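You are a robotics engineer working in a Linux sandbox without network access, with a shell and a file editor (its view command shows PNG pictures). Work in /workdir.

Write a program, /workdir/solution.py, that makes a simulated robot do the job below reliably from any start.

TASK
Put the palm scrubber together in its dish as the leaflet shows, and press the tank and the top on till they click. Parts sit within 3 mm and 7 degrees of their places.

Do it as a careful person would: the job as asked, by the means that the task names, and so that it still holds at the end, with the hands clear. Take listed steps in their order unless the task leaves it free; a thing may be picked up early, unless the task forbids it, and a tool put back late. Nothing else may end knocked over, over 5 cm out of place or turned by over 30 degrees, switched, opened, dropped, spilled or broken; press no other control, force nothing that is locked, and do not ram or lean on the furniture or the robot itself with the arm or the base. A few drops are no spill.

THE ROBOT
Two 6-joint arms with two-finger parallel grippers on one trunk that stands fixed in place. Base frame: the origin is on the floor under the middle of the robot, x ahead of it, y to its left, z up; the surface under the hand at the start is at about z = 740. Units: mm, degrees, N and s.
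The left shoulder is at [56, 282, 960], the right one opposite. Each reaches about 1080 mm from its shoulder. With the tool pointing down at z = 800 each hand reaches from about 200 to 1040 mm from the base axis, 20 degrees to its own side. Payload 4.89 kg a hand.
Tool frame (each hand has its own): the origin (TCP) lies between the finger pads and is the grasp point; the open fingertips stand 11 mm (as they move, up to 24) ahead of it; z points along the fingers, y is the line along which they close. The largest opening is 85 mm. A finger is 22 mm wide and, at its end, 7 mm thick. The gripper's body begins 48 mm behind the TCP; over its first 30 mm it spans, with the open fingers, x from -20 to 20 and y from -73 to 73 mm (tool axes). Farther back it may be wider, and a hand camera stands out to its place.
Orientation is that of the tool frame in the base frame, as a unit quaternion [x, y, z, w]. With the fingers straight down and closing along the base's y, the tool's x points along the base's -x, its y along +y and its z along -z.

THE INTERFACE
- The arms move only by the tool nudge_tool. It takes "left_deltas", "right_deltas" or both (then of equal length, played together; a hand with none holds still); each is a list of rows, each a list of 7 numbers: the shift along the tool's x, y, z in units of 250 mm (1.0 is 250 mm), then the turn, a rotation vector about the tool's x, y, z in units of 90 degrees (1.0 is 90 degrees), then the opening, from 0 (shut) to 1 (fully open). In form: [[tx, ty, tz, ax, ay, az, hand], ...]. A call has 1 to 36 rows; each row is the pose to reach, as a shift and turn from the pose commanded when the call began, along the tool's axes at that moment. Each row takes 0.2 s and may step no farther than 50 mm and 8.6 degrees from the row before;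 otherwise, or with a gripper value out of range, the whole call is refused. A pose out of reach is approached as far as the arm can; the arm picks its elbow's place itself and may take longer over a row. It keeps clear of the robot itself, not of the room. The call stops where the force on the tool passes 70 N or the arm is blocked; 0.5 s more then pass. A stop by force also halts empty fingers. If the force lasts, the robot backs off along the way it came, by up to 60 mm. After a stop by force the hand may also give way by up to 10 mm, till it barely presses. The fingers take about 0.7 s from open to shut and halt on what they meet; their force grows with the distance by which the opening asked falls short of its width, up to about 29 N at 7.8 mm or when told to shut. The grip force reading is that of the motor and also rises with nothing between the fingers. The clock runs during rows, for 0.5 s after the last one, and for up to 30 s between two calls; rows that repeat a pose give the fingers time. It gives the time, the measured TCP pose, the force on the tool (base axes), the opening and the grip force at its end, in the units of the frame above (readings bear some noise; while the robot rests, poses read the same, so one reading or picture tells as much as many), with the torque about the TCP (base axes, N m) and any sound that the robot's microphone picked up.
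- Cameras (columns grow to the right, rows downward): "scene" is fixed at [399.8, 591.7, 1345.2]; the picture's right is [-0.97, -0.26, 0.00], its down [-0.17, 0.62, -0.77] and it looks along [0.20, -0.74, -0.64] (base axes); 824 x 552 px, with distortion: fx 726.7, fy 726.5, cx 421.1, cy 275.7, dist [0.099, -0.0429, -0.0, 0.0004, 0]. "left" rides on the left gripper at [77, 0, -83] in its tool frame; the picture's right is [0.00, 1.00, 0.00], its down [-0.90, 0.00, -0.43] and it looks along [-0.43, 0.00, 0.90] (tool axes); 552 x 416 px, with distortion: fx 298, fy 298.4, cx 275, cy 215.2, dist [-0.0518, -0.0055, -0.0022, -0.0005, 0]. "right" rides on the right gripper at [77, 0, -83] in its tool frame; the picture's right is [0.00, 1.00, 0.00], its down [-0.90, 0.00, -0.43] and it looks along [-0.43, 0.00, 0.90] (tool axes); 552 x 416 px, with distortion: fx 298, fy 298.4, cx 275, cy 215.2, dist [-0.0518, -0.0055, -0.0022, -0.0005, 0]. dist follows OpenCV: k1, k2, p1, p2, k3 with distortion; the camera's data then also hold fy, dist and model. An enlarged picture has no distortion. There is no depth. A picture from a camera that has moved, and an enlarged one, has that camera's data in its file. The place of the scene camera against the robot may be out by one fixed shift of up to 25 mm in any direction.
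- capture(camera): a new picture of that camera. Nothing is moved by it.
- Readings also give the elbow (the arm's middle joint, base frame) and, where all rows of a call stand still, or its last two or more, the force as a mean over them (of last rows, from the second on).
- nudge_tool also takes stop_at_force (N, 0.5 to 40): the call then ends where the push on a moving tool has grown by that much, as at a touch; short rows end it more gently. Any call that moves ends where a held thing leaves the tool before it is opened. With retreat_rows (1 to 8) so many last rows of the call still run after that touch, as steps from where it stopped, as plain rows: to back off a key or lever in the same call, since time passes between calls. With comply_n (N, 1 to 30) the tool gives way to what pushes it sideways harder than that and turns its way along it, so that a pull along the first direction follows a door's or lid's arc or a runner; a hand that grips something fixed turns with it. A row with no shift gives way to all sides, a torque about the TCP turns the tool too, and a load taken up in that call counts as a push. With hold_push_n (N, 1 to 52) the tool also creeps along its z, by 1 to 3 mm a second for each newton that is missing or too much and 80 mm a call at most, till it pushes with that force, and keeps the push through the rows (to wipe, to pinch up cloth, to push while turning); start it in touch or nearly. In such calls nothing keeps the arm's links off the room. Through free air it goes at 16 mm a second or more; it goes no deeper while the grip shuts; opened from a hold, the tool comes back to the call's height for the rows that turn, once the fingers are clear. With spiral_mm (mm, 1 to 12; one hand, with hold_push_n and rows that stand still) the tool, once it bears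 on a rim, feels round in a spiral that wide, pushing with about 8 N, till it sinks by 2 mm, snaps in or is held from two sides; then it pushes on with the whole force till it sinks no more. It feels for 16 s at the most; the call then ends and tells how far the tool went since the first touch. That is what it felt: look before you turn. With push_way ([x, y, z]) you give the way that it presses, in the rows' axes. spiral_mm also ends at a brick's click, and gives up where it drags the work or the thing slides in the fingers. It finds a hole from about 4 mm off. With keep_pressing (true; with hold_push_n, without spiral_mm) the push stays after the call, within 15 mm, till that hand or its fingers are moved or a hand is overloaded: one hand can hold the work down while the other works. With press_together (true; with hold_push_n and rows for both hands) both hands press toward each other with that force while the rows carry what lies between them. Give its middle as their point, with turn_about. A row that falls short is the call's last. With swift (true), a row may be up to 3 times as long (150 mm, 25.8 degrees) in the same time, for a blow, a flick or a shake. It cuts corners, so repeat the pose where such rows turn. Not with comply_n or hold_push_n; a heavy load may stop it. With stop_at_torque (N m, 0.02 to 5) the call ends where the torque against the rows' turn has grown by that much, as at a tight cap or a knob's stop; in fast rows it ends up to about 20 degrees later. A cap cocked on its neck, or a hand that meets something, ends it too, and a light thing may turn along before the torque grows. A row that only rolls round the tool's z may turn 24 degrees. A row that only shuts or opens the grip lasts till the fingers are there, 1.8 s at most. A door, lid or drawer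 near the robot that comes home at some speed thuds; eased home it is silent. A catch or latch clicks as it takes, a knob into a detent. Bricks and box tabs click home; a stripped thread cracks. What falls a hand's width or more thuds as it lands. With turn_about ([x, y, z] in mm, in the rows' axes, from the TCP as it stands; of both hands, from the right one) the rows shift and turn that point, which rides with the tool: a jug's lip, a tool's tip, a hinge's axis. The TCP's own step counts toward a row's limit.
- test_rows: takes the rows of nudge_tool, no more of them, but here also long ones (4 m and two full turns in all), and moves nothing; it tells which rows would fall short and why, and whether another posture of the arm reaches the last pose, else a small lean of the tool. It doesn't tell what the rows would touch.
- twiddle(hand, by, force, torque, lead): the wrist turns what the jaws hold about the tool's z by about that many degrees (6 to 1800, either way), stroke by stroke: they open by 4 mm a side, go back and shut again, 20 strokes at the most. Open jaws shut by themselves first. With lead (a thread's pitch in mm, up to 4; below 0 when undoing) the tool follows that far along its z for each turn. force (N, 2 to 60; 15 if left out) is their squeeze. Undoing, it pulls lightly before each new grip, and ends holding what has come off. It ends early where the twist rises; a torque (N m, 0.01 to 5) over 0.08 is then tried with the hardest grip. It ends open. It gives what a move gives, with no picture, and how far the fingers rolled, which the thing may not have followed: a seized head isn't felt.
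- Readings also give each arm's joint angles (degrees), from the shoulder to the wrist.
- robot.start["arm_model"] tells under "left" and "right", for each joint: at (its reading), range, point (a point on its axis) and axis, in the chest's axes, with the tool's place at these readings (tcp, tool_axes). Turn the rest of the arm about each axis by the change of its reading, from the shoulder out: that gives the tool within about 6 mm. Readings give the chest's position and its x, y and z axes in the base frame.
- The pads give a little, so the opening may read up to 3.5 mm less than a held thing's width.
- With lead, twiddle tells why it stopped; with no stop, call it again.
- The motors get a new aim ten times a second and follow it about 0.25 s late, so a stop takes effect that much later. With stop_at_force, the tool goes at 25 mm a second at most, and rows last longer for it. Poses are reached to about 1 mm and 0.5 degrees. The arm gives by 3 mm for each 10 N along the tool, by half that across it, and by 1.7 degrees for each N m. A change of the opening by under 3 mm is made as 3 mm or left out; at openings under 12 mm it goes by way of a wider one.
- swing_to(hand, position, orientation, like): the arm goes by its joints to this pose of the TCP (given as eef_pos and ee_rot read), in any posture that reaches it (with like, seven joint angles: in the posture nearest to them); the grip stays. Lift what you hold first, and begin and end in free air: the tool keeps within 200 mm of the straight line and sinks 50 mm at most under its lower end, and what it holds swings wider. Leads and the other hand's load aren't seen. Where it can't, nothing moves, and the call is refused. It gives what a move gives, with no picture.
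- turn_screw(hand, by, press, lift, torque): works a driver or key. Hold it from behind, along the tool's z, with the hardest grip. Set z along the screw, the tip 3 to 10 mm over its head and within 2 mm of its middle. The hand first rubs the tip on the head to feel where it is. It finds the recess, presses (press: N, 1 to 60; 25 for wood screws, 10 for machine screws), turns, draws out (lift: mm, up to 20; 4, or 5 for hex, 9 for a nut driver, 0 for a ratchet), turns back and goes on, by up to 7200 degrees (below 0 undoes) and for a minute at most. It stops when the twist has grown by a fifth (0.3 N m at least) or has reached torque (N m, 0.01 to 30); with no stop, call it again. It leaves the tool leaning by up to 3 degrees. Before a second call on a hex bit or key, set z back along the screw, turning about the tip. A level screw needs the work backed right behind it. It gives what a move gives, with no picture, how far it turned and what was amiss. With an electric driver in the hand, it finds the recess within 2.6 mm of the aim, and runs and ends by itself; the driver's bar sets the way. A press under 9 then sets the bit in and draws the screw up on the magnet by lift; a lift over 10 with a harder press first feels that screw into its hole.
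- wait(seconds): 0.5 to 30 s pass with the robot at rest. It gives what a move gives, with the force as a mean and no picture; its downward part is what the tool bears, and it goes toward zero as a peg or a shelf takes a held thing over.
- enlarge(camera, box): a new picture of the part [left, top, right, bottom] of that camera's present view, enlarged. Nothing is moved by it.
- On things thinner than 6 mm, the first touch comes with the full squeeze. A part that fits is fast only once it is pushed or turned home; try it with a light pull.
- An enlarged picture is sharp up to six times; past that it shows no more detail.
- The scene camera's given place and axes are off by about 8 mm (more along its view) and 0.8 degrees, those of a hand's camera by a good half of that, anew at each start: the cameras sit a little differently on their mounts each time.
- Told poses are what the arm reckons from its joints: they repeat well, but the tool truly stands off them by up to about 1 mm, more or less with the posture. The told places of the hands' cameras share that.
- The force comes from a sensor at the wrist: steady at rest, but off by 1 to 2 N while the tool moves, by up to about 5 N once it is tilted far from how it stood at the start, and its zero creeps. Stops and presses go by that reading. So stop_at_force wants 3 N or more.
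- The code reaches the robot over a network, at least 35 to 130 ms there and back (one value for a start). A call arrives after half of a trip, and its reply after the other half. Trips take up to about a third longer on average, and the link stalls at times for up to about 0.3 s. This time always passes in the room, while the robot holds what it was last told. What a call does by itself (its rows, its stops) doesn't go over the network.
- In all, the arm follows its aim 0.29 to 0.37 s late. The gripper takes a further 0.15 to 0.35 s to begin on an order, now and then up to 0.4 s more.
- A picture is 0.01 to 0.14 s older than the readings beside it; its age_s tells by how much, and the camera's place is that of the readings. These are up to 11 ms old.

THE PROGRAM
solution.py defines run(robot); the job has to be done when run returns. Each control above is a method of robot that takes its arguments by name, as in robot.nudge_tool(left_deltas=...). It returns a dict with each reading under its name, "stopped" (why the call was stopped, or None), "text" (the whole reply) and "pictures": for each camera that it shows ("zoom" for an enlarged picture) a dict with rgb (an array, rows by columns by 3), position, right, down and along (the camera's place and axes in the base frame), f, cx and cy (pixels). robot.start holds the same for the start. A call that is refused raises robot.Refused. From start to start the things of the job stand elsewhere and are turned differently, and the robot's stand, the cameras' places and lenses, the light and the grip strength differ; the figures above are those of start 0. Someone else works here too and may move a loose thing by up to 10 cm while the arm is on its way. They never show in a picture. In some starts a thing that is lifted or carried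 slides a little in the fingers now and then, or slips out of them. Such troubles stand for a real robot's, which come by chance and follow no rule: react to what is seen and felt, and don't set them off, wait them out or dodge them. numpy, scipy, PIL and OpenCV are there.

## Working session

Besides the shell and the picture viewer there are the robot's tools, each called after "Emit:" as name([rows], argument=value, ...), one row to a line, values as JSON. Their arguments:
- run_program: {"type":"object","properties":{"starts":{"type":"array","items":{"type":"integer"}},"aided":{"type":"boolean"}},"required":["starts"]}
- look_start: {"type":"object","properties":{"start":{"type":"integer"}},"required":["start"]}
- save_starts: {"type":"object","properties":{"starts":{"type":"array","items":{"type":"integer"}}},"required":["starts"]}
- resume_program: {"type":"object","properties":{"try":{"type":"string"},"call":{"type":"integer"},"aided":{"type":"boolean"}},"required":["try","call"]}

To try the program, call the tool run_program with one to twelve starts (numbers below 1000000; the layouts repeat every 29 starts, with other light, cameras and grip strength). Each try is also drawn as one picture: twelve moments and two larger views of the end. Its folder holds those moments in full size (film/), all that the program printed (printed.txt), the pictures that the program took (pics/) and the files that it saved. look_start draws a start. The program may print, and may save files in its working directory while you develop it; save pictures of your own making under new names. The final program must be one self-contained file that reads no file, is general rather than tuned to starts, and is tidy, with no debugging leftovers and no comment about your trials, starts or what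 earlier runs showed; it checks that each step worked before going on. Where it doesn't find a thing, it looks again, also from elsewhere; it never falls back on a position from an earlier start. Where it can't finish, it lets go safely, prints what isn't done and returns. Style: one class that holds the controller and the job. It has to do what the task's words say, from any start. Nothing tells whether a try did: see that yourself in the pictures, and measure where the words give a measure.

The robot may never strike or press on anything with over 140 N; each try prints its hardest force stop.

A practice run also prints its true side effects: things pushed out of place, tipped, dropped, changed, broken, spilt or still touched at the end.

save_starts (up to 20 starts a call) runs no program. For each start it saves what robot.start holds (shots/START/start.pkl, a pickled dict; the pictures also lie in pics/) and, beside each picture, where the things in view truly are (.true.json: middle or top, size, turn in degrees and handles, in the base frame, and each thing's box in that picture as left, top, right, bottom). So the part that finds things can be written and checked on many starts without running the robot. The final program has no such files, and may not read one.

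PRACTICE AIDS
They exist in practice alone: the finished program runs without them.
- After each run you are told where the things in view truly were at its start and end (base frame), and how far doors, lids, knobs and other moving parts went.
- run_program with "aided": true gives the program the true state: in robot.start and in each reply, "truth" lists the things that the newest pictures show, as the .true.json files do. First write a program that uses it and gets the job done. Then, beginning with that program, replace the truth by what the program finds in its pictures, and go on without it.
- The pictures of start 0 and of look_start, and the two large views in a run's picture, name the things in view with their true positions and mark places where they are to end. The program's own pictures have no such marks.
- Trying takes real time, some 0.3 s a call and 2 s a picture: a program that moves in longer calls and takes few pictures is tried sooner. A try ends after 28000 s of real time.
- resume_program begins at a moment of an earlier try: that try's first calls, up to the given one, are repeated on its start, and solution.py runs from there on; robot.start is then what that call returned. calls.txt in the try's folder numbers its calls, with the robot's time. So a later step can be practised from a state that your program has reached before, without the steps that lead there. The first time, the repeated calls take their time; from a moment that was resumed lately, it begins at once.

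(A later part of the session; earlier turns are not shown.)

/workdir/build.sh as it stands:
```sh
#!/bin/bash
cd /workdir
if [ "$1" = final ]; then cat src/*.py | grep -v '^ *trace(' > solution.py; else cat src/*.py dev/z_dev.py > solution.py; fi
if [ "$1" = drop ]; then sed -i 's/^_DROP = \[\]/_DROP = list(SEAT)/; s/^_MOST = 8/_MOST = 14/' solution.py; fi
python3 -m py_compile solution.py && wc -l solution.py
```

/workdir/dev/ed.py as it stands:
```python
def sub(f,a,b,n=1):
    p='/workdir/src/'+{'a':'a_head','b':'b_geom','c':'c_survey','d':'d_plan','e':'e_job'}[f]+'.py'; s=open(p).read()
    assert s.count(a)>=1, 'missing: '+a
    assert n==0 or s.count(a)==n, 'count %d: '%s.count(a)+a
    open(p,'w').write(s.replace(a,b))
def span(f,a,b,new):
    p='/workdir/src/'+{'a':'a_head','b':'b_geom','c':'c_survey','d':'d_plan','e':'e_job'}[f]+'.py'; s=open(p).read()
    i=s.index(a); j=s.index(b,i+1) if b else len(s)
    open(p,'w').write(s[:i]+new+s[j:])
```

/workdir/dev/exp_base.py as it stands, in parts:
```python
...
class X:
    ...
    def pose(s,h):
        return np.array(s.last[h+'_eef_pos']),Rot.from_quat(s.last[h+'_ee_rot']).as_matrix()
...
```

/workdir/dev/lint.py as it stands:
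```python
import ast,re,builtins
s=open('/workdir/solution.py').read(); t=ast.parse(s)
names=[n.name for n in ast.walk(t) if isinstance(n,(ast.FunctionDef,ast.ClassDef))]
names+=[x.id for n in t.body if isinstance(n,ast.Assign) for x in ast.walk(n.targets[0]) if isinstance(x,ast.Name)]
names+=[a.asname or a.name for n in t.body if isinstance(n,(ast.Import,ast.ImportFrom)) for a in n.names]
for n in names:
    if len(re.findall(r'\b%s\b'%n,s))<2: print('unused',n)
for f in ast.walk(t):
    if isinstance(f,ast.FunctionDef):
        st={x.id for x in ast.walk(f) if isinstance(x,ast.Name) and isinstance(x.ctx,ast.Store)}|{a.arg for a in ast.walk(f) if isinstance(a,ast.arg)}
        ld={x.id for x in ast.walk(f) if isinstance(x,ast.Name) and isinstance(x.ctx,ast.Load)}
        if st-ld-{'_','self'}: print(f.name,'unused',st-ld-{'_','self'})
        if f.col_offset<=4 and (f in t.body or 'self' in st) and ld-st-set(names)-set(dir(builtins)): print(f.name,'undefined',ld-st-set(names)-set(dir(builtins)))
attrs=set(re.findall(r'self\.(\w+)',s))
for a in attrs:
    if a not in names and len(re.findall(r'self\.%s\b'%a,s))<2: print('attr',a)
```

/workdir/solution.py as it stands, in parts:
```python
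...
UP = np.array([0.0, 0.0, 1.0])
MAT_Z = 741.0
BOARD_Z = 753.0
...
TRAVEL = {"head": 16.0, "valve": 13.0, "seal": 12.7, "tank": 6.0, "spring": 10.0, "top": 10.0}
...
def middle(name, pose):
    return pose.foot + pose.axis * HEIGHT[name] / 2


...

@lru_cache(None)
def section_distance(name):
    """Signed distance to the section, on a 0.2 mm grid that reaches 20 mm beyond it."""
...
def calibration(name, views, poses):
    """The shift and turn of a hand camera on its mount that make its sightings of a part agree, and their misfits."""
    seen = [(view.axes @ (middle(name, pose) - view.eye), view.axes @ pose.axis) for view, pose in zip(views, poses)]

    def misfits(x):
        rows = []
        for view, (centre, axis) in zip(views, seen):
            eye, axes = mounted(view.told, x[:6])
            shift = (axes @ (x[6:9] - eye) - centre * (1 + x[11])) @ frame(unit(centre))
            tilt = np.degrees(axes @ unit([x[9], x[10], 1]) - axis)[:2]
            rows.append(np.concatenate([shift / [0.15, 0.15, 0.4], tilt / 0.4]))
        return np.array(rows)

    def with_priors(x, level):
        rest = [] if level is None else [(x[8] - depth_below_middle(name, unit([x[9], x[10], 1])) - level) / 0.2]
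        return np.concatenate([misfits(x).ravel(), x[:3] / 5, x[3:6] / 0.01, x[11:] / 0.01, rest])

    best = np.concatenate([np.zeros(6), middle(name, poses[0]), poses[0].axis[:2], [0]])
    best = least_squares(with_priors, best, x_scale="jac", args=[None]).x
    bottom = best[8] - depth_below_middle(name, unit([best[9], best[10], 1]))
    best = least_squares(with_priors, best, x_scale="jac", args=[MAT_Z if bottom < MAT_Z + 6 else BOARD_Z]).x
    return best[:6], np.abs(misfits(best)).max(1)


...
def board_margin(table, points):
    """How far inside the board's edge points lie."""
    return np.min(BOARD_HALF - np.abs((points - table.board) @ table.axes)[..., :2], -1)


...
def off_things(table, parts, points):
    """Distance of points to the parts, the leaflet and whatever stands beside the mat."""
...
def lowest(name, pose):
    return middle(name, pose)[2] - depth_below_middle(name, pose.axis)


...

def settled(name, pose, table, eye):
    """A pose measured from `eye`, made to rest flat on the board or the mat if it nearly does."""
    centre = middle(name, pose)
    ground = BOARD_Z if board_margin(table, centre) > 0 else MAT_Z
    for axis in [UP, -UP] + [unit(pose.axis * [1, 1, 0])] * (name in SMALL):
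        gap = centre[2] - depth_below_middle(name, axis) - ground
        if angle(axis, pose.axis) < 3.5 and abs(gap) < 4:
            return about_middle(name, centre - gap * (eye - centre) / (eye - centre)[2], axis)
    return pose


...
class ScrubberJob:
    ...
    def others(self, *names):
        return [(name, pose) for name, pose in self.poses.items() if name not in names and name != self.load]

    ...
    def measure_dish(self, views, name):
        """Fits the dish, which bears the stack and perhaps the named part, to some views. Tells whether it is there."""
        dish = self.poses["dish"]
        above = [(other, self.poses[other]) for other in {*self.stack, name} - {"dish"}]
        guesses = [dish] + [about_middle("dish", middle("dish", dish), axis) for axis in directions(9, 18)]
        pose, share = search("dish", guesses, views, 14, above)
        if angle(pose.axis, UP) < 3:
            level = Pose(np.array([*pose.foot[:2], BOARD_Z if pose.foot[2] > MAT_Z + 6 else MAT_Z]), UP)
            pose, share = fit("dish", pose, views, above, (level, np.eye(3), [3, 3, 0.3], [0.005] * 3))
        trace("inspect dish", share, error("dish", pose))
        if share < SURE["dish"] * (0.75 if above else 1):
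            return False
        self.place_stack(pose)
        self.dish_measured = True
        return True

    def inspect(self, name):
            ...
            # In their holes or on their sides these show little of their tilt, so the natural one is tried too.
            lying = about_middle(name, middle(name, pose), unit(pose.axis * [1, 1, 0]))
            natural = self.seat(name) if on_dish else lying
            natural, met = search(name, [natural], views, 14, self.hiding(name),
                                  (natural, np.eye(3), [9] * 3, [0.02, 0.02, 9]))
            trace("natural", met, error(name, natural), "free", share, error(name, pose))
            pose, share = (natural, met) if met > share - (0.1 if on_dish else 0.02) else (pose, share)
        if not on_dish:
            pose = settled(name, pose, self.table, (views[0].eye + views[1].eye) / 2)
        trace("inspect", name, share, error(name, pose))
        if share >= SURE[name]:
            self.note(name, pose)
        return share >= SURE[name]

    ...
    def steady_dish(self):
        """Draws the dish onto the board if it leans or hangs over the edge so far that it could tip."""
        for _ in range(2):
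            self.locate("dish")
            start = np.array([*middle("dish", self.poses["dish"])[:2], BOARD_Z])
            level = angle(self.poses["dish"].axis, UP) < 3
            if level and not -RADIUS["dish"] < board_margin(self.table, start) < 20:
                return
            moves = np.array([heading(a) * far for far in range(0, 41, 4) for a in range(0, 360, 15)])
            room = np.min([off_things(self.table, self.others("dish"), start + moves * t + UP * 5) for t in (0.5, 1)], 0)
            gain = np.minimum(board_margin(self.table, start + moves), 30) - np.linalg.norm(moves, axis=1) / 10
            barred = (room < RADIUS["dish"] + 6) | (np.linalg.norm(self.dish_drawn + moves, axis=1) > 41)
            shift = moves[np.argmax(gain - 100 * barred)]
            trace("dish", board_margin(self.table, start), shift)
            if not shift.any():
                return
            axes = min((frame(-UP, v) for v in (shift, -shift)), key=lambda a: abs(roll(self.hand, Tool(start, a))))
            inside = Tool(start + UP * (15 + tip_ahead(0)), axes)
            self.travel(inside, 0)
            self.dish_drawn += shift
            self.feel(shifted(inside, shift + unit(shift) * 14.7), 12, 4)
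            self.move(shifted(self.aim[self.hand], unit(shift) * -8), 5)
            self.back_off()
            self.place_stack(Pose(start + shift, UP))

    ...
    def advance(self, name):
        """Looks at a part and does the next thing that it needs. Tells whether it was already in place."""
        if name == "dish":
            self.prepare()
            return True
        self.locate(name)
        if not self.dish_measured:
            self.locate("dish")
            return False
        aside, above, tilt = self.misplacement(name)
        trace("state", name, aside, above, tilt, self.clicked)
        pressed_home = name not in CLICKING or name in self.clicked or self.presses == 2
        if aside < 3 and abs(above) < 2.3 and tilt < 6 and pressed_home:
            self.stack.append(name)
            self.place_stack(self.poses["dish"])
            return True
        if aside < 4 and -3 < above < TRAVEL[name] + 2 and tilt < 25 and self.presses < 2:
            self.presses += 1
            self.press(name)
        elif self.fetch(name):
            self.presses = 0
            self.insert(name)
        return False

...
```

```bash
cd /workdir && python3 - <<'E'
exec(open('dev/ed.py').read())
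sub('d','''def settled(name, pose, table, eye):
    """A pose measured from `eye`, made to rest flat on the board or the mat if it nearly does."""
    centre = middle(name, pose)
    ground = BOARD_Z if board_margin(table, centre) > 0 else MAT_Z
''','''def settled(name, pose, eye):
    """A pose measured from `eye`, made to rest flat on the board or the mat if it nearly does."""
    centre, ground = middle(name, pose), ground_level(lowest(name, pose))
''')
sub('e','settled(name, pose, self.table, (views','settled(name, pose, (views')
sub('b','''@lru_cache(None)
def section_distance''','''def ground_level(z):
    """The height of the board or of the mat, whichever is nearer to z."""
    return BOARD_Z if z > (BOARD_Z + MAT_Z) / 2 else MAT_Z


@lru_cache(None)
def section_distance''')
sub('b','args=[MAT_Z if bottom < MAT_Z + 6 else BOARD_Z]','args=[ground_level(bottom)]')
sub('e','BOARD_Z if pose.foot[2] > MAT_Z + 6 else MAT_Z]','ground_level(pose.foot[2])]')
sub('e','abs(above) < 2.3 and tilt < 6','-3.5 < above < 2.3 and tilt < 6')
sub('e','-3 < above < TRAVEL','-3.5 < above < TRAVEL')
sub('e','''            room = np.min([off_things(self.table, self.others("dish"), start + moves * t + UP * 5) for t in (0.5, 1)], 0)
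''','''            things = self.others("dish")
            room = np.min([off_things(self.table, things, start + moves * t + UP * 5) for t in (0.5, 1)], 0)
''')
E
./build.sh final; awk 'length>120{print FILENAME": "FNR": "$0}' solution.py; python3 dev/lint.py; grep -nE "trace|open\(|pickle|truth" solution.py; cp -r src /tmp/src_v5
```

```text
1460 solution.py
unused __init__
mount undefined {'trouble'}
run undefined {'trouble'}
```

Emit:
run_program(starts=[209])

```text
start 209: the program ran to its end; ended at 418 s after 303 calls; force stops 0; side effects: none; picture: runs/042_start209/film.png
truly, at the start (base frame, mm): scrubber dish middle [493.0, 18.0, 763.0], turned 68.0 degrees; bristle head middle [643.0, 173.0, 773.0], turned -16.0 degrees; soap valve middle [472.0, -160.0, 747.0], turned 98.0 degrees; tank seal middle [560.0, 180.0, 756.0], turned -90.0 degrees; pump spring middle [689.0, -38.0, 763.0], turned -19.0 degrees; soap tank middle [673.0, -136.0, 779.0], turned 159.0 degrees; pump top middle [600.0, 7.0, 768.0], turned 60.0 degrees; tray divider middle [575.0, -217.0, 766.0], turned 0.0 degrees; striped glass cloth middle [498.0, 355.0, 750.0], its own corners [[601.0, 456.0, 745.0], [440.0, 482.0, 741.0], [404.0, 241.0, 741.0], [592.0, 241.0, 743.0]], 55% lying open; checked tea towel middle [707.0, 351.0, 754.0], its own corners [[754.0, 387.0, 748.0], [651.0, 464.0, 726.0], [605.0, 235.0, 748.0], [817.0, 257.0, 741.0]], 37% lying open; small grey board middle [595.0, 20.0, 747.0], turned -90.0 degrees; cloth tray middle [605.0, -380.0, 760.0], turned -90.0 degrees; scrubber leaflet middle [829.0, 2.0, 874.0], turned -89.0 degrees
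truly, at the end (base frame, mm): scrubber dish middle [526.0, 27.0, 764.0], turned 69.0 degrees; bristle head middle [527.0, 28.0, 779.0], turned -31.0 degrees; soap valve middle [527.0, 28.0, 797.0], turned 49.0 degrees; tank seal middle [526.0, 28.0, 789.0], turned -104.0 degrees; pump spring middle [526.0, 28.0, 845.0], turned -7.0 degrees; soap tank middle [527.0, 28.0, 819.0], turned 174.0 degrees; pump top middle [527.0, 28.0, 850.0], turned 75.0 degrees; lemon curd jar middle [485.0, -610.0, 766.0], turned -90.0 degrees; striped glass cloth middle [498.0, 355.0, 750.0], its own corners [[601.0, 456.0, 745.0], [440.0, 482.0, 741.0], [404.0, 241.0, 741.0], [592.0, 241.0, 743.0]], 55% lying open; plum jam jar middle [475.0, -705.0, 766.0], turned -90.0 degrees; shortbread box middle [605.0, -610.0, 756.0], turned 3.0 degrees; cloth tray middle [605.0, -380.0, 760.0], turned -90.0 degrees; fudge box middle [590.0, -700.0, 755.0], turned -4.0 degrees; tray divider middle [575.0, -217.0, 766.0], turned 0.0 degrees; checked tea towel middle [707.0, 351.0, 754.0], its own corners [[754.0, 387.0, 748.0], [651.0, 464.0, 726.0], [605.0, 235.0, 748.0], [817.0, 257.0, 741.0]], 37% lying open; brown carton left bottom flap middle [500.0, -855.0, 748.0], turned to 0.0 degrees (shut 90.0, open 0.0)
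truly, parts that move: brown carton left bottom flap turns from 90 (shut) to 0 (open) degrees: 0 at the start, 0 to 0 on the way, 0 at the end
The scrubber is put together.
```

Emit:
run_program(starts=[210,214,215,216,217,219,220,221,222,223,224,225])

```text
start 210: the program ran to its end; ended at 44 s after 38 calls; force stops 0; side effects: none; picture: runs/043_start210/film.png
truly, at the start (base frame, mm): scrubber dish middle [607.0, -82.0, 764.0], turned -87.0 degrees; bristle head middle [711.0, 91.0, 768.0], turned -172.0 degrees; soap valve middle [633.0, 50.0, 764.0], turned 111.0 degrees; tank seal middle [593.0, -228.0, 756.0], turned 58.0 degrees; pump spring middle [673.0, -163.0, 763.0], turned 28.0 degrees; soap tank middle [718.0, -70.0, 775.0], turned -61.0 degrees; pump top middle [678.0, -254.0, 768.0], turned 146.0 degrees; tray divider middle [675.0, -317.0, 766.0], turned 0.0 degrees; striped glass cloth middle [598.0, 255.0, 750.0], its own corners [[701.0, 356.0, 745.0], [540.0, 382.0, 741.0], [504.0, 141.0, 741.0], [692.0, 141.0, 743.0]], 55% lying open; cloth tray middle [705.0, -480.0, 760.0], turned -90.0 degrees; small grey board middle [607.0, -82.0, 747.0], turned -87.0 degrees; checked tea towel middle [807.0, 251.0, 754.0], its own corners [[854.0, 287.0, 748.0], [751.0, 364.0, 726.0], [705.0, 135.0, 748.0], [917.0, 157.0, 741.0]], 37% lying open
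truly, at the end (base frame, mm): scrubber dish middle [607.0, -82.0, 764.0], turned -87.0 degrees; bristle head middle [711.0, 91.0, 768.0], turned -172.0 degrees; soap valve middle [633.0, 50.0, 764.0], turned 111.0 degrees; tank seal middle [593.0, -228.0, 756.0], turned 58.0 degrees; pump spring middle [673.0, -163.0, 763.0], turned 28.0 degrees; soap tank middle [718.0, -70.0, 775.0], turned -61.0 degrees; pump top middle [678.0, -254.0, 768.0], turned 146.0 degrees; lemon curd jar middle [585.0, -710.0, 766.0], turned -90.0 degrees; cloth tray middle [705.0, -480.0, 760.0], turned -90.0 degrees; striped glass cloth middle [598.0, 255.0, 750.0], its own corners [[701.0, 356.0, 745.0], [540.0, 382.0, 741.0], [504.0, 141.0, 741.0], [692.0, 141.0, 743.0]], 55% lying open; tray divider middle [675.0, -317.0, 766.0], turned 0.0 degrees; plum jam jar middle [575.0, -805.0, 766.0], turned -90.0 degrees; shortbread box middle [705.0, -710.0, 756.0], turned 3.0 degrees
Not done (the board is not to be seen). Still to be mounted: head, valve, seal, tank, spring, top

start 214: the program ran to its end; ended at 459 s after 272 calls; force stops 0; side effects: none; picture: runs/043_start214/film.png
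truly, at the start (base frame, mm): scrubber dish middle [666.0, -144.0, 764.0], turned 60.0 degrees; bristle head middle [643.0, 126.0, 773.0], turned -95.0 degrees; soap valve middle [486.0, 69.0, 747.0], turned 86.0 degrees; tank seal middle [563.0, 125.0, 756.0], turned -93.0 degrees; pump spring middle [509.0, -48.0, 763.0], turned -38.0 degrees; soap tank middle [705.0, -33.0, 774.0], turned 163.0 degrees; pump top middle [493.0, -131.0, 768.0], turned 57.0 degrees; tray divider middle [575.0, -267.0, 766.0], turned 0.0 degrees; striped glass cloth middle [498.0, 305.0, 750.0], its own corners [[601.0, 406.0, 745.0], [440.0, 432.0, 741.0], [404.0, 191.0, 741.0], [592.0, 191.0, 743.0]], 55% lying open; small grey board middle [591.0, -36.0, 747.0], turned -93.0 degrees; cloth tray middle [605.0, -430.0, 760.0], turned -90.0 degrees; checked tea towel middle [707.0, 301.0, 754.0], its own corners [[754.0, 337.0, 748.0], [651.0, 414.0, 726.0], [605.0, 185.0, 748.0], [817.0, 207.0, 741.0]], 37% lying open
truly, at the end (base frame, mm): scrubber dish middle [653.0, -144.0, 764.0], turned 59.0 degrees; bristle head middle [715.0, -124.0, 768.0], turned -83.0 degrees; soap valve middle [486.0, 69.0, 747.0], turned 86.0 degrees; tank seal middle [563.0, 125.0, 756.0], turned -93.0 degrees; pump spring middle [509.0, -48.0, 763.0], turned -38.0 degrees; soap tank middle [705.0, -33.0, 774.0], turned 163.0 degrees; pump top middle [493.0, -131.0, 768.0], turned 57.0 degrees; lemon curd jar middle [485.0, -660.0, 766.0], turned -90.0 degrees; cloth tray middle [605.0, -430.0, 760.0], turned -90.0 degrees; striped glass cloth middle [498.0, 305.0, 750.0], its own corners [[601.0, 406.0, 745.0], [440.0, 432.0, 741.0], [404.0, 191.0, 741.0], [592.0, 191.0, 743.0]], 55% lying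 open; shortbread box middle [605.0, -660.0, 756.0], turned 3.0 degrees; plum jam jar middle [475.0, -755.0, 766.0], turned -90.0 degrees; tray divider middle [575.0, -267.0, 766.0], turned 0.0 degrees; fudge box middle [590.0, -750.0, 755.0], turned -4.0 degrees; checked tea towel middle [707.0, 301.0, 754.0], its own corners [[754.0, 337.0, 748.0], [651.0, 414.0, 726.0], [605.0, 185.0, 748.0], [817.0, 207.0, 741.0]], 37% lying open
Not done (head: it is not to be seen). Still to be mounted: head, valve, seal, tank, spring, top

start 215: the program ran to its end; ended at 359 s after 234 calls; force stops 0; side effects: none; picture: runs/043_start215/film.png
truly, at the start (base frame, mm): scrubber dish middle [595.0, 70.0, 764.0], turned -127.0 degrees; bristle head middle [803.0, 222.0, 767.0], turned 18.0 degrees; soap valve middle [743.0, 30.0, 764.0], turned -168.0 degrees; tank seal middle [792.0, 16.0, 754.0], turned -179.0 degrees; pump spring middle [711.0, 174.0, 763.0], turned -72.0 degrees; soap tank middle [635.0, -100.0, 779.0], turned 29.0 degrees; pump top middle [728.0, -97.0, 768.0], turned 79.0 degrees; cloth tray middle [705.0, -330.0, 760.0], turned -90.0 degrees; tray divider middle [675.0, -167.0, 766.0], turned 0.0 degrees; striped glass cloth middle [597.0, 405.0, 750.0], its own corners [[701.0, 506.0, 745.0], [540.0, 532.0, 741.0], [504.0, 291.0, 741.0], [691.0, 292.0, 743.0]], 55% lying open; checked tea towel middle [807.0, 402.0, 754.0], its own corners [[854.0, 438.0, 748.0], [751.0, 514.0, 726.0], [704.0, 285.0, 748.0], [917.0, 308.0, 741.0]], 37% lying open; small grey board middle [689.0, 74.0, 747.0], turned -88.0 degrees; lemon curd jar middle [585.0, -560.0, 766.0], turned -90.0 degrees; shortbread box middle [705.0,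 -560.0, 756.0], turned 3.0 degrees
truly, at the end (base frame, mm): scrubber dish middle [625.0, 70.0, 764.0], turned -126.0 degrees; bristle head middle [626.0, 70.0, 779.0], turned -4.0 degrees; soap valve middle [626.0, 70.0, 797.0], turned -162.0 degrees; tank seal middle [626.0, 71.0, 789.0], turned 175.0 degrees; pump spring middle [626.0, 70.0, 845.0], turned -72.0 degrees; soap tank middle [626.0, 70.0, 819.0], turned 43.0 degrees; pump top middle [626.0, 70.0, 850.0], turned 92.0 degrees; lemon curd jar middle [585.0, -560.0, 766.0], turned -90.0 degrees; striped glass cloth middle [597.0, 405.0, 750.0], its own corners [[701.0, 506.0, 745.0], [540.0, 532.0, 741.0], [504.0, 291.0, 741.0], [691.0, 292.0, 743.0]], 55% lying open; plum jam jar middle [575.0, -655.0, 766.0], turned -90.0 degrees; shortbread box middle [705.0, -560.0, 756.0], turned 3.0 degrees; fudge box middle [690.0, -650.0, 755.0], turned -4.0 degrees; cloth tray middle [705.0, -330.0, 760.0], turned -90.0 degrees; brown carton left bottom flap middle [600.0, -805.0, 748.0], turned to 0.0 degrees (shut 90.0, open 0.0); brown carton front bottom flap middle [596.0, -830.0, 742.0], turned to 0.0 degrees (shut 90.0, open 0.0)
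truly, parts that move: brown carton left bottom flap turns from 90 (shut) to 0 (open) degrees: 0 at the start, 0 to 0 on the way, 0 at the end; brown carton front bottom flap turns from 90 (shut) to 0 (open) degrees: 0 at the start, 0 to 0 on the way, 0 at the end
The scrubber is put together.

start 216: the program ran to its end; ended at 277 s after 197 calls; force stops 0; side effects: none; picture: runs/043_start216/film.png
truly, at the start (base frame, mm): scrubber dish middle [541.0, -33.0, 764.0], turned -110.0 degrees; bristle head middle [698.0, -21.0, 769.0], turned 112.0 degrees; soap valve middle [575.0, 115.0, 764.0], turned 148.0 degrees; tank seal middle [498.0, 139.0, 756.0], turned 136.0 degrees; pump spring middle [656.0, -185.0, 763.0], turned 30.0 degrees; soap tank middle [653.0, -122.0, 779.0], turned 109.0 degrees; pump top middle [557.0, -190.0, 768.0], turned -88.0 degrees; tray divider middle [575.0, -267.0, 766.0], turned 0.0 degrees; striped glass cloth middle [497.0, 305.0, 750.0], its own corners [[601.0, 406.0, 745.0], [440.0, 432.0, 741.0], [404.0, 191.0, 741.0], [592.0, 192.0, 743.0]], 55% lying open; checked tea towel middle [707.0, 302.0, 754.0], its own corners [[754.0, 338.0, 748.0], [651.0, 414.0, 726.0], [604.0, 185.0, 748.0], [817.0, 208.0, 741.0]], 37% lying open; cloth tray middle [605.0, -430.0, 760.0], turned -90.0 degrees; small grey board middle [586.0, -29.0, 747.0], turned -88.0 degrees
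truly, at the end (base frame, mm): scrubber dish middle [542.0, -32.0, 764.0], turned -110.0 degrees; bristle head middle [543.0, -33.0, 779.0], turned 130.0 degrees; soap valve middle [543.0, -33.0, 797.0], turned 153.0 degrees; tank seal middle [542.0, -33.0, 789.0], turned 122.0 degrees; pump spring middle [543.0, -33.0, 845.0], turned 41.0 degrees; soap tank middle [543.0, -33.0, 819.0], turned 109.0 degrees; pump top middle [543.0, -33.0, 850.0], turned -72.0 degrees; lemon curd jar middle [485.0, -660.0, 766.0], turned -90.0 degrees; cloth tray middle [605.0, -430.0, 760.0], turned -90.0 degrees; striped glass cloth middle [497.0, 305.0, 750.0], its own corners [[601.0, 406.0, 745.0], [440.0, 432.0, 741.0], [404.0, 191.0, 741.0], [592.0, 192.0, 743.0]], 55% lying open; shortbread box middle [605.0, -660.0, 756.0], turned 3.0 degrees; plum jam jar middle [475.0, -755.0, 766.0], turned -90.0 degrees; tray divider middle [575.0, -267.0, 766.0], turned 0.0 degrees; fudge box middle [590.0, -750.0, 755.0], turned -4.0 degrees; checked tea towel middle [707.0, 302.0, 754.0], its own corners [[754.0, 338.0, 748.0], [651.0, 414.0, 726.0], [604.0, 185.0, 748.0], [817.0, 208.0, 741.0]], 37% lying open
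The scrubber is put together.

start 217: the program ran to its end; ended at 308 s after 216 calls; force stops 0; side effects: none; picture: runs/043_start217/film.png
truly, at the start (base frame, mm): scrubber dish middle [731.0, 77.0, 764.0], turned -153.0 degrees; bristle head middle [752.0, 199.0, 773.0], turned 25.0 degrees; soap valve middle [618.0, 68.0, 764.0], turned 25.0 degrees; tank seal middle [599.0, 142.0, 756.0], turned -72.0 degrees; pump spring middle [638.0, -92.0, 763.0], turned 147.0 degrees; soap tank middle [730.0, -35.0, 779.0], turned -90.0 degrees; pump top middle [716.0, -115.0, 768.0], turned -167.0 degrees; tray divider middle [675.0, -167.0, 766.0], turned 0.0 degrees; small grey board middle [695.0, 70.0, 747.0], turned -90.0 degrees; cloth tray middle [705.0, -330.0, 760.0], turned -90.0 degrees; striped glass cloth middle [598.0, 405.0, 750.0], its own corners [[701.0, 506.0, 745.0], [540.0, 532.0, 741.0], [504.0, 291.0, 741.0], [692.0, 291.0, 743.0]], 55% lying open
truly, at the end (base frame, mm): scrubber dish middle [731.0, 77.0, 764.0], turned -153.0 degrees; bristle head middle [732.0, 76.0, 779.0], turned 9.0 degrees; soap valve middle [732.0, 76.0, 797.0], turned 21.0 degrees; tank seal middle [733.0, 77.0, 789.0], turned -55.0 degrees; pump spring middle [733.0, 76.0, 845.0], turned 159.0 degrees; soap tank middle [732.0, 76.0, 819.0], turned -72.0 degrees; pump top middle [732.0, 76.0, 850.0], turned -108.0 degrees; lemon curd jar middle [585.0, -560.0, 766.0], turned -90.0 degrees; striped glass cloth middle [598.0, 405.0, 750.0], its own corners [[701.0, 506.0, 745.0], [540.0, 532.0, 741.0], [504.0, 291.0, 741.0], [692.0, 291.0, 743.0]], 55% lying open; plum jam jar middle [575.0, -655.0, 766.0], turned -90.0 degrees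; shortbread box middle [705.0, -560.0, 756.0], turned 3.0 degrees; fudge box middle [690.0, -650.0, 755.0], turned -4.0 degrees; cloth tray middle [705.0, -330.0, 760.0], turned -90.0 degrees; brown carton left bottom flap middle [600.0, -805.0, 748.0], turned to 0.0 degrees (shut 90.0, open 0.0); brown carton front bottom flap middle [596.0, -830.0, 742.0], turned to 0.0 degrees (shut 90.0, open 0.0)
truly, parts that move: brown carton left bottom flap turns from 90 (shut) to 0 (open) degrees: 0 at the start, 0 to 0 on the way, 0 at the end; brown carton front bottom flap turns from 90 (shut) to 0 (open) degrees: 0 at the start, 0 to 0 on the way, 0 at the end
The scrubber is put together.

start 219: the program ran to its end; ended at 380 s after 254 calls; force stops 0; side effects: none; picture: runs/043_start219/film.png
truly, at the start (base frame, mm): scrubber dish middle [570.0, 51.0, 764.0], turned 70.0 degrees; bristle head middle [726.0, 65.0, 773.0], turned 127.0 degrees; soap valve middle [560.0, 180.0, 764.0], turned -148.0 degrees; tank seal middle [657.0, 177.0, 756.0], turned 70.0 degrees; pump spring middle [554.0, -128.0, 763.0], turned -170.0 degrees; soap tank middle [783.0, -21.0, 766.0], turned 86.0 degrees; pump top middle [613.0, -168.0, 768.0], turned 88.0 degrees; tray divider middle [625.0, -217.0, 766.0], turned 0.0 degrees; striped glass cloth middle [548.0, 355.0, 750.0], its own corners [[651.0, 456.0, 745.0], [490.0, 482.0, 741.0], [454.0, 241.0, 741.0], [642.0, 241.0, 743.0]], 55% lying open; small grey board middle [645.0, 20.0, 747.0], turned -90.0 degrees; cloth tray middle [655.0, -380.0, 760.0], turned -90.0 degrees; checked tea towel middle [757.0, 351.0, 754.0], its own corners [[804.0, 387.0, 748.0], [701.0, 464.0, 726.0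], [655.0, 235.0, 748.0], [867.0, 257.0, 741.0]], 37% lying open
truly, at the end (base frame, mm): scrubber dish middle [570.0, 51.0, 764.0], turned 70.0 degrees; bristle head middle [571.0, 52.0, 779.0], turned 113.0 degrees; soap valve middle [572.0, 53.0, 797.0], turned -158.0 degrees; tank seal middle [571.0, 53.0, 789.0], turned 55.0 degrees; pump spring middle [572.0, 53.0, 845.0], turned -161.0 degrees; soap tank middle [571.0, 52.0, 819.0], turned -114.0 degrees; pump top middle [571.0, 52.0, 850.0], turned -163.0 degrees; lemon curd jar middle [535.0, -610.0, 766.0], turned -90.0 degrees; striped glass cloth middle [548.0, 355.0, 750.0], its own corners [[651.0, 456.0, 745.0], [490.0, 482.0, 741.0], [454.0, 241.0, 741.0], [642.0, 241.0, 743.0]], 55% lying open; plum jam jar middle [525.0, -705.0, 766.0], turned -90.0 degrees; shortbread box middle [655.0, -610.0, 756.0], turned 3.0 degrees; cloth tray middle [655.0, -380.0, 760.0], turned -90.0 degrees; tray divider middle [625.0, -217.0, 766.0], turned 0.0 degrees; checked tea towel middle [757.0, 351.0, 754.0], its own corners [[804.0, 387.0, 748.0], [701.0, 464.0, 726.0], [655.0, 235.0, 748.0], [867.0, 257.0, 741.0]], 37% lying open; brown carton left bottom flap middle [550.0, -855.0, 748.0], turned to 0.0 degrees (shut 90.0, open 0.0)
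truly, parts that move: brown carton left bottom flap turns from 90 (shut) to 0 (open) degrees: 0 at the start, 0 to 0 on the way, 0 at the end
The scrubber is put together.

start 220: the program ran to its end; ended at 388 s after 243 calls; force stops 0; side effects: none; picture: runs/043_start220/film.png
truly, at the start (base frame, mm): scrubber dish middle [689.0, 123.0, 764.0], turned -147.0 degrees; bristle head middle [654.0, 278.0, 773.0], turned 117.0 degrees; soap valve middle [564.0, -61.0, 764.0], turned 122.0 degrees; tank seal middle [554.0, 281.0, 755.0], turned 139.0 degrees; pump spring middle [670.0, -90.0, 751.0], turned -179.0 degrees; soap tank middle [735.0, -9.0, 779.0], turned 25.0 degrees; pump top middle [619.0, -19.0, 768.0], turned -74.0 degrees; tray divider middle [625.0, -117.0, 766.0], turned 0.0 degrees; small grey board middle [653.0, 120.0, 747.0], turned -90.0 degrees; cloth tray middle [655.0, -280.0, 760.0], turned -90.0 degrees; checked tea towel middle [757.0, 451.0, 754.0], its own corners [[804.0, 487.0, 748.0], [701.0, 564.0, 726.0], [655.0, 335.0, 748.0], [867.0, 357.0, 741.0]], 37% lying open; striped glass cloth middle [548.0, 455.0, 750.0], its own corners [[651.0, 556.0, 745.0], [490.0, 582.0, 741.0], [454.0, 341.0, 741.0], [642.0, 341.0, 743.0]], 55% lying open; scrubber leaflet middle [913.0, 83.0, 874.0], turned -86.0 degrees
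truly, at the end (base frame, mm): scrubber dish middle [689.0, 123.0, 764.0], turned -147.0 degrees; bristle head middle [690.0, 122.0, 779.0], turned 103.0 degrees; soap valve middle [690.0, 123.0, 797.0], turned 128.0 degrees; tank seal middle [691.0, 122.0, 789.0], turned 129.0 degrees; pump spring middle [690.0, 123.0, 845.0], turned 150.0 degrees; soap tank middle [690.0, 122.0, 819.0], turned 41.0 degrees; pump top middle [690.0, 122.0, 850.0], turned -58.0 degrees; lemon curd jar middle [535.0, -510.0, 766.0], turned -90.0 degrees; plum jam jar middle [525.0, -605.0, 766.0], turned -90.0 degrees; striped glass cloth middle [548.0, 455.0, 750.0], its own corners [[651.0, 556.0, 745.0], [490.0, 582.0, 741.0], [454.0, 341.0, 741.0], [642.0, 341.0, 743.0]], 55% lying open; shortbread box middle [655.0, -510.0, 756.0], turned 3.0 degrees; fudge box middle [640.0, -600.0, 755.0], turned -4.0 degrees; brown carton left bottom flap middle [550.0, -755.0, 748.0], turned to 0.0 degrees (shut 90.0, open 0.0); brown carton front bottom flap middle [546.0, -780.0, 742.0], turned to 0.0 degrees (shut 90.0, open 0.0); cloth tray middle [655.0, -280.0, 760.0], turned -90.0 degrees; brown carton left wall middle [625.0, -755.0, 748.0], turned to 2.0 degrees (shut 90.0, open 0.0)
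truly, parts that move: brown carton left wall turns from 90 (shut) to 0 (open) degrees: 2 at the start, 2 to 2 on the way, 2 at the end; brown carton left bottom flap turns from 90 (shut) to 0 (open) degrees: 0 at the start, 0 to 0 on the way, 0 at the end; brown carton front bottom flap turns from 90 (shut) to 0 (open) degrees: 0 at the start, 0 to 0 on the way, 0 at the end
The scrubber is put together.

start 221: the program ran to its end; ended at 385 s after 261 calls; force stops 0; side effects: none; picture: runs/043_start221/film.png
truly, at the start (base frame, mm): scrubber dish middle [590.0, 27.0, 764.0], turned -60.0 degrees; bristle head middle [705.0, 114.0, 773.0], turned -94.0 degrees; soap valve middle [588.0, 115.0, 764.0], turned -22.0 degrees; tank seal middle [639.0, 173.0, 756.0], turned -94.0 degrees; pump spring middle [683.0, -149.0, 763.0], turned -28.0 degrees; soap tank middle [775.0, -150.0, 767.0], turned 88.0 degrees; pump top middle [602.0, -110.0, 768.0], turned -169.0 degrees; striped glass cloth middle [547.0, 355.0, 750.0], its own corners [[651.0, 456.0, 745.0], [490.0, 482.0, 741.0], [454.0, 241.0, 741.0], [641.0, 242.0, 743.0]], 55% lying open; small grey board middle [664.0, 11.0, 747.0], turned -94.0 degrees; tray divider middle [625.0, -217.0, 766.0], turned 0.0 degrees; cloth tray middle [655.0, -380.0, 760.0], turned -90.0 degrees; checked tea towel middle [757.0, 352.0, 754.0], its own corners [[804.0, 388.0, 748.0], [701.0, 464.0, 726.0], [654.0, 235.0, 748.0], [867.0, 258.0, 741.0]], 37% lying open; scrubber leaflet middle [898.0, 18.0, 874.0], turned -91.0 degrees; lemon curd jar middle [535.0, -610.0, 766.0], turned -90.0 degrees
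truly, at the end (base frame, mm): scrubber dish middle [591.0, 27.0, 764.0], turned -61.0 degrees; bristle head middle [592.0, 28.0, 779.0], turned -107.0 degrees; soap valve middle [592.0, 28.0, 797.0], turned -40.0 degrees; tank seal middle [592.0, 28.0, 789.0], turned -107.0 degrees; pump spring middle [592.0, 28.0, 845.0], turned -14.0 degrees; soap tank middle [592.0, 28.0, 819.0], turned 117.0 degrees; pump top middle [592.0, 28.0, 850.0], turned -161.0 degrees; lemon curd jar middle [535.0, -610.0, 766.0], turned -90.0 degrees; striped glass cloth middle [547.0, 355.0, 750.0], its own corners [[651.0, 456.0, 745.0], [490.0, 482.0, 741.0], [454.0, 241.0, 741.0], [641.0, 242.0, 743.0]], 55% lying open; plum jam jar middle [525.0, -705.0, 766.0], turned -90.0 degrees; shortbread box middle [655.0, -610.0, 756.0], turned 3.0 degrees; cloth tray middle [655.0, -380.0, 760.0], turned -90.0 degrees; fudge box middle [640.0, -700.0, 755.0], turned -4.0 degrees; tray divider middle [625.0, -217.0, 766.0], turned 0.0 degrees; checked tea towel middle [757.0, 352.0, 754.0], its own corners [[804.0, 388.0, 748.0], [701.0, 464.0, 726.0], [654.0, 235.0, 748.0], [867.0, 258.0, 741.0]], 37% lying open; brown carton left bottom flap middle [550.0, -855.0, 748.0], turned to 0.0 degrees (shut 90.0, open 0.0)
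truly, parts that move: brown carton left bottom flap turns from 90 (shut) to 0 (open) degrees: 0 at the start, 0 to 0 on the way, 0 at the end
The scrubber is put together.

start 222: the program ran to its end; ended at 293 s after 204 calls; force stops 0; side effects: none; picture: runs/043_start222/film.png
truly, at the start (base frame, mm): scrubber dish middle [593.0, -91.0, 764.0], turned -88.0 degrees; bristle head middle [705.0, 52.0, 768.0], turned 49.0 degrees; soap valve middle [689.0, -221.0, 764.0], turned 25.0 degrees; tank seal middle [509.0, 9.0, 756.0], turned 5.0 degrees; pump spring middle [571.0, 68.0, 763.0], turned -52.0 degrees; soap tank middle [597.0, -239.0, 779.0], turned 9.0 degrees; pump top middle [518.0, -239.0, 768.0], turned -142.0 degrees; striped glass cloth middle [497.0, 255.0, 750.0], its own corners [[601.0, 356.0, 745.0], [440.0, 382.0, 741.0], [404.0, 141.0, 741.0], [592.0, 142.0, 743.0]], 55% lying open; tray divider middle [575.0, -317.0, 766.0], turned 0.0 degrees; checked tea towel middle [707.0, 252.0, 754.0], its own corners [[754.0, 288.0, 748.0], [651.0, 364.0, 726.0], [604.0, 135.0, 748.0], [817.0, 158.0, 741.0]], 37% lying open; cloth tray middle [605.0, -480.0, 760.0], turned -90.0 degrees; small grey board middle [593.0, -91.0, 747.0], turned -88.0 degrees; scrubber leaflet middle [847.0, -84.0, 874.0], turned -88.0 degrees
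truly, at the end (base frame, mm): scrubber dish middle [593.0, -91.0, 764.0], turned -88.0 degrees; bristle head middle [594.0, -90.0, 779.0], turned 32.0 degrees; soap valve middle [594.0, -91.0, 797.0], turned 42.0 degrees; tank seal middle [594.0, -90.0, 789.0], turned -18.0 degrees; pump spring middle [594.0, -90.0, 845.0], turned -64.0 degrees; soap tank middle [594.0, -90.0, 819.0], turned 23.0 degrees; pump top middle [594.0, -90.0, 850.0], turned -128.0 degrees; cloth tray middle [605.0, -480.0, 760.0], turned -90.0 degrees; lemon curd jar middle [485.0, -710.0, 766.0], turned -90.0 degrees; tray divider middle [575.0, -317.0, 766.0], turned 0.0 degrees; striped glass cloth middle [497.0, 255.0, 750.0], its own corners [[601.0, 356.0, 745.0], [440.0, 382.0, 741.0], [404.0, 141.0, 741.0], [592.0, 142.0, 743.0]], 55% lying open; shortbread box middle [605.0, -710.0, 756.0], turned 3.0 degrees; plum jam jar middle [475.0, -805.0, 766.0], turned -90.0 degrees; fudge box middle [590.0, -800.0, 755.0], turned -4.0 degrees; checked tea towel middle [707.0, 252.0, 754.0], its own corners [[754.0, 288.0, 748.0], [651.0, 364.0, 726.0], [604.0, 135.0, 748.0], [817.0, 158.0, 741.0]], 37% lying open
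The scrubber is put together.

start 223: the program ran to its end; ended at 359 s after 259 calls; force stops 0; side effects: none; picture: runs/043_start223/film.png
truly, at the start (base frame, mm): scrubber dish middle [595.0, -80.0, 764.0], turned -90.0 degrees; bristle head middle [670.0, 57.0, 773.0], turned 90.0 degrees; soap valve middle [482.0, 0.0, 747.0], turned -90.0 degrees; tank seal middle [560.0, 80.0, 756.0], turned -90.0 degrees; pump spring middle [490.0, 103.0, 751.0], turned -76.0 degrees; soap tank middle [667.0, -256.0, 779.0], turned 179.0 degrees; pump top middle [535.0, -256.0, 768.0], turned 163.0 degrees; tray divider middle [575.0, -317.0, 766.0], turned 0.0 degrees; cloth tray middle [605.0, -480.0, 760.0], turned -90.0 degrees; striped glass cloth middle [497.0, 255.0, 750.0], its own corners [[601.0, 356.0, 745.0], [440.0, 382.0, 741.0], [404.0, 141.0, 741.0], [592.0, 142.0, 743.0]], 55% lying open; checked tea towel middle [707.0, 252.0, 754.0], its own corners [[754.0, 288.0, 748.0], [651.0, 364.0, 726.0], [604.0, 135.0, 748.0], [817.0, 158.0, 741.0]], 37% lying open; small grey board middle [595.0, -80.0, 747.0], turned -90.0 degrees; scrubber leaflet middle [829.0, -94.0, 874.0], turned -88.0 degrees
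truly, at the end (base frame, mm): scrubber dish middle [595.0, -80.0, 764.0], turned -90.0 degrees; bristle head middle [596.0, -79.0, 779.0], turned 74.0 degrees; soap valve middle [595.0, -79.0, 797.0], turned -130.0 degrees; tank seal middle [596.0, -79.0, 789.0], turned -106.0 degrees; pump spring middle [596.0, -80.0, 845.0], turned -29.0 degrees; soap tank middle [596.0, -79.0, 819.0], turned -151.0 degrees; pump top middle [596.0, -79.0, 850.0], turned 118.0 degrees; cloth tray middle [605.0, -480.0, 760.0], turned -90.0 degrees; lemon curd jar middle [485.0, -710.0, 766.0], turned -90.0 degrees; tray divider middle [575.0, -317.0, 766.0], turned 0.0 degrees; striped glass cloth middle [497.0, 255.0, 750.0], its own corners [[601.0, 356.0, 745.0], [440.0, 382.0, 741.0], [404.0, 141.0, 741.0], [592.0, 142.0, 743.0]], 55% lying open; shortbread box middle [605.0, -710.0, 756.0], turned 3.0 degrees; plum jam jar middle [475.0, -805.0, 766.0], turned -90.0 degrees; fudge box middle [590.0, -800.0, 755.0], turned -4.0 degrees; checked tea towel middle [707.0, 252.0, 754.0], its own corners [[754.0, 288.0, 748.0], [651.0, 364.0, 726.0], [604.0, 135.0, 748.0], [817.0, 158.0, 741.0]], 37% lying open
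The scrubber is put together.

start 224: the program ran to its end; ended at 401 s after 246 calls; force stops 0; side effects: none; picture: runs/043_start224/film.png
truly, at the start (base frame, mm): scrubber dish middle [741.0, 19.0, 764.0], turned -93.0 degrees; bristle head middle [864.0, 139.0, 768.0], turned -172.0 degrees; soap valve middle [638.0, 32.0, 752.0], turned -70.0 degrees; tank seal middle [699.0, 155.0, 756.0], turned -26.0 degrees; pump spring middle [646.0, -128.0, 763.0], turned -117.0 degrees; soap tank middle [819.0, -138.0, 779.0], turned -2.0 degrees; pump top middle [831.0, -51.0, 768.0], turned 109.0 degrees; tray divider middle [725.0, -217.0, 766.0], turned 0.0 degrees; striped glass cloth middle [647.0, 355.0, 750.0], its own corners [[751.0, 456.0, 745.0], [590.0, 482.0, 741.0], [554.0, 241.0, 741.0], [741.0, 242.0, 743.0]], 55% lying open; cloth tray middle [755.0, -380.0, 760.0], turned -90.0 degrees; small grey board middle [741.0, 19.0, 747.0], turned -93.0 degrees; lemon curd jar middle [635.0, -610.0, 766.0], turned -90.0 degrees
truly, at the end (base frame, mm): scrubber dish middle [742.0, 19.0, 764.0], turned -93.0 degrees; bristle head middle [743.0, 20.0, 779.0], turned -169.0 degrees; soap valve middle [743.0, 20.0, 797.0], turned -50.0 degrees; tank seal middle [743.0, 20.0, 789.0], turned 21.0 degrees; pump spring middle [743.0, 19.0, 845.0], turned -104.0 degrees; soap tank middle [743.0, 20.0, 819.0], turned 16.0 degrees; pump top middle [743.0, 20.0, 850.0], turned 126.0 degrees; lemon curd jar middle [635.0, -610.0, 766.0], turned -90.0 degrees; striped glass cloth middle [647.0, 355.0, 750.0], its own corners [[751.0, 456.0, 745.0], [590.0, 482.0, 741.0], [554.0, 241.0, 741.0], [741.0, 242.0, 743.0]], 55% lying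 open; shortbread box middle [755.0, -610.0, 756.0], turned 3.0 degrees; cloth tray middle [755.0, -380.0, 760.0], turned -90.0 degrees; fudge box middle [740.0, -700.0, 755.0], turned -4.0 degrees
The scrubber is put together.

start 225: the program ran to its end; ended at 294 s after 207 calls; force stops 0; side effects: none; picture: runs/043_start225/film.png
truly, at the start (base frame, mm): scrubber dish middle [670.0, -22.0, 764.0], turned -9.0 degrees; bristle head middle [790.0, 24.0, 773.0], turned -90.0 degrees; soap valve middle [662.0, -102.0, 764.0], turned 41.0 degrees; tank seal middle [685.0, 79.0, 756.0], turned -114.0 degrees; pump spring middle [838.0, -104.0, 763.0], turned 142.0 degrees; soap tank middle [812.0, -198.0, 779.0], turned -173.0 degrees; pump top middle [689.0, -262.0, 768.0], turned 13.0 degrees; tray divider middle [725.0, -317.0, 766.0], turned 0.0 degrees; striped glass cloth middle [648.0, 255.0, 750.0], its own corners [[751.0, 356.0, 745.0], [590.0, 382.0, 741.0], [554.0, 141.0, 741.0], [742.0, 141.0, 743.0]], 55% lying open; cloth tray middle [755.0, -480.0, 760.0], turned -90.0 degrees; small grey board middle [754.0, -81.0, 747.0], turned -90.0 degrees; checked tea towel middle [857.0, 251.0, 754.0], its own corners [[904.0, 287.0, 748.0], [801.0, 364.0, 726.0], [755.0, 135.0, 748.0], [967.0, 157.0, 741.0]], 37% lying open; lemon curd jar middle [635.0, -710.0, 766.0], turned -90.0 degrees
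truly, at the end (base frame, mm): scrubber dish middle [688.0, -24.0, 764.0], turned -9.0 degrees; bristle head middle [689.0, -23.0, 779.0], turned -90.0 degrees; soap valve middle [690.0, -24.0, 797.0], turned 45.0 degrees; tank seal middle [689.0, -23.0, 789.0], turned -115.0 degrees; soap tank middle [689.0, -23.0, 819.0], turned -156.0 degrees; pump top middle [689.0, -23.0, 850.0], turned -33.0 degrees; striped glass cloth middle [648.0, 255.0, 750.0], its own corners [[751.0, 356.0, 745.0], [590.0, 382.0, 741.0], [554.0, 141.0, 741.0], [742.0, 141.0, 743.0]], 55% lying open; cloth tray middle [755.0, -480.0, 760.0], turned -90.0 degrees; tray divider middle [725.0, -317.0, 766.0], turned 0.0 degrees; plum jam jar middle [625.0, -805.0, 766.0], turned -90.0 degrees; shortbread box middle [755.0, -710.0, 756.0], turned 3.0 degrees
The scrubber is put together.
```

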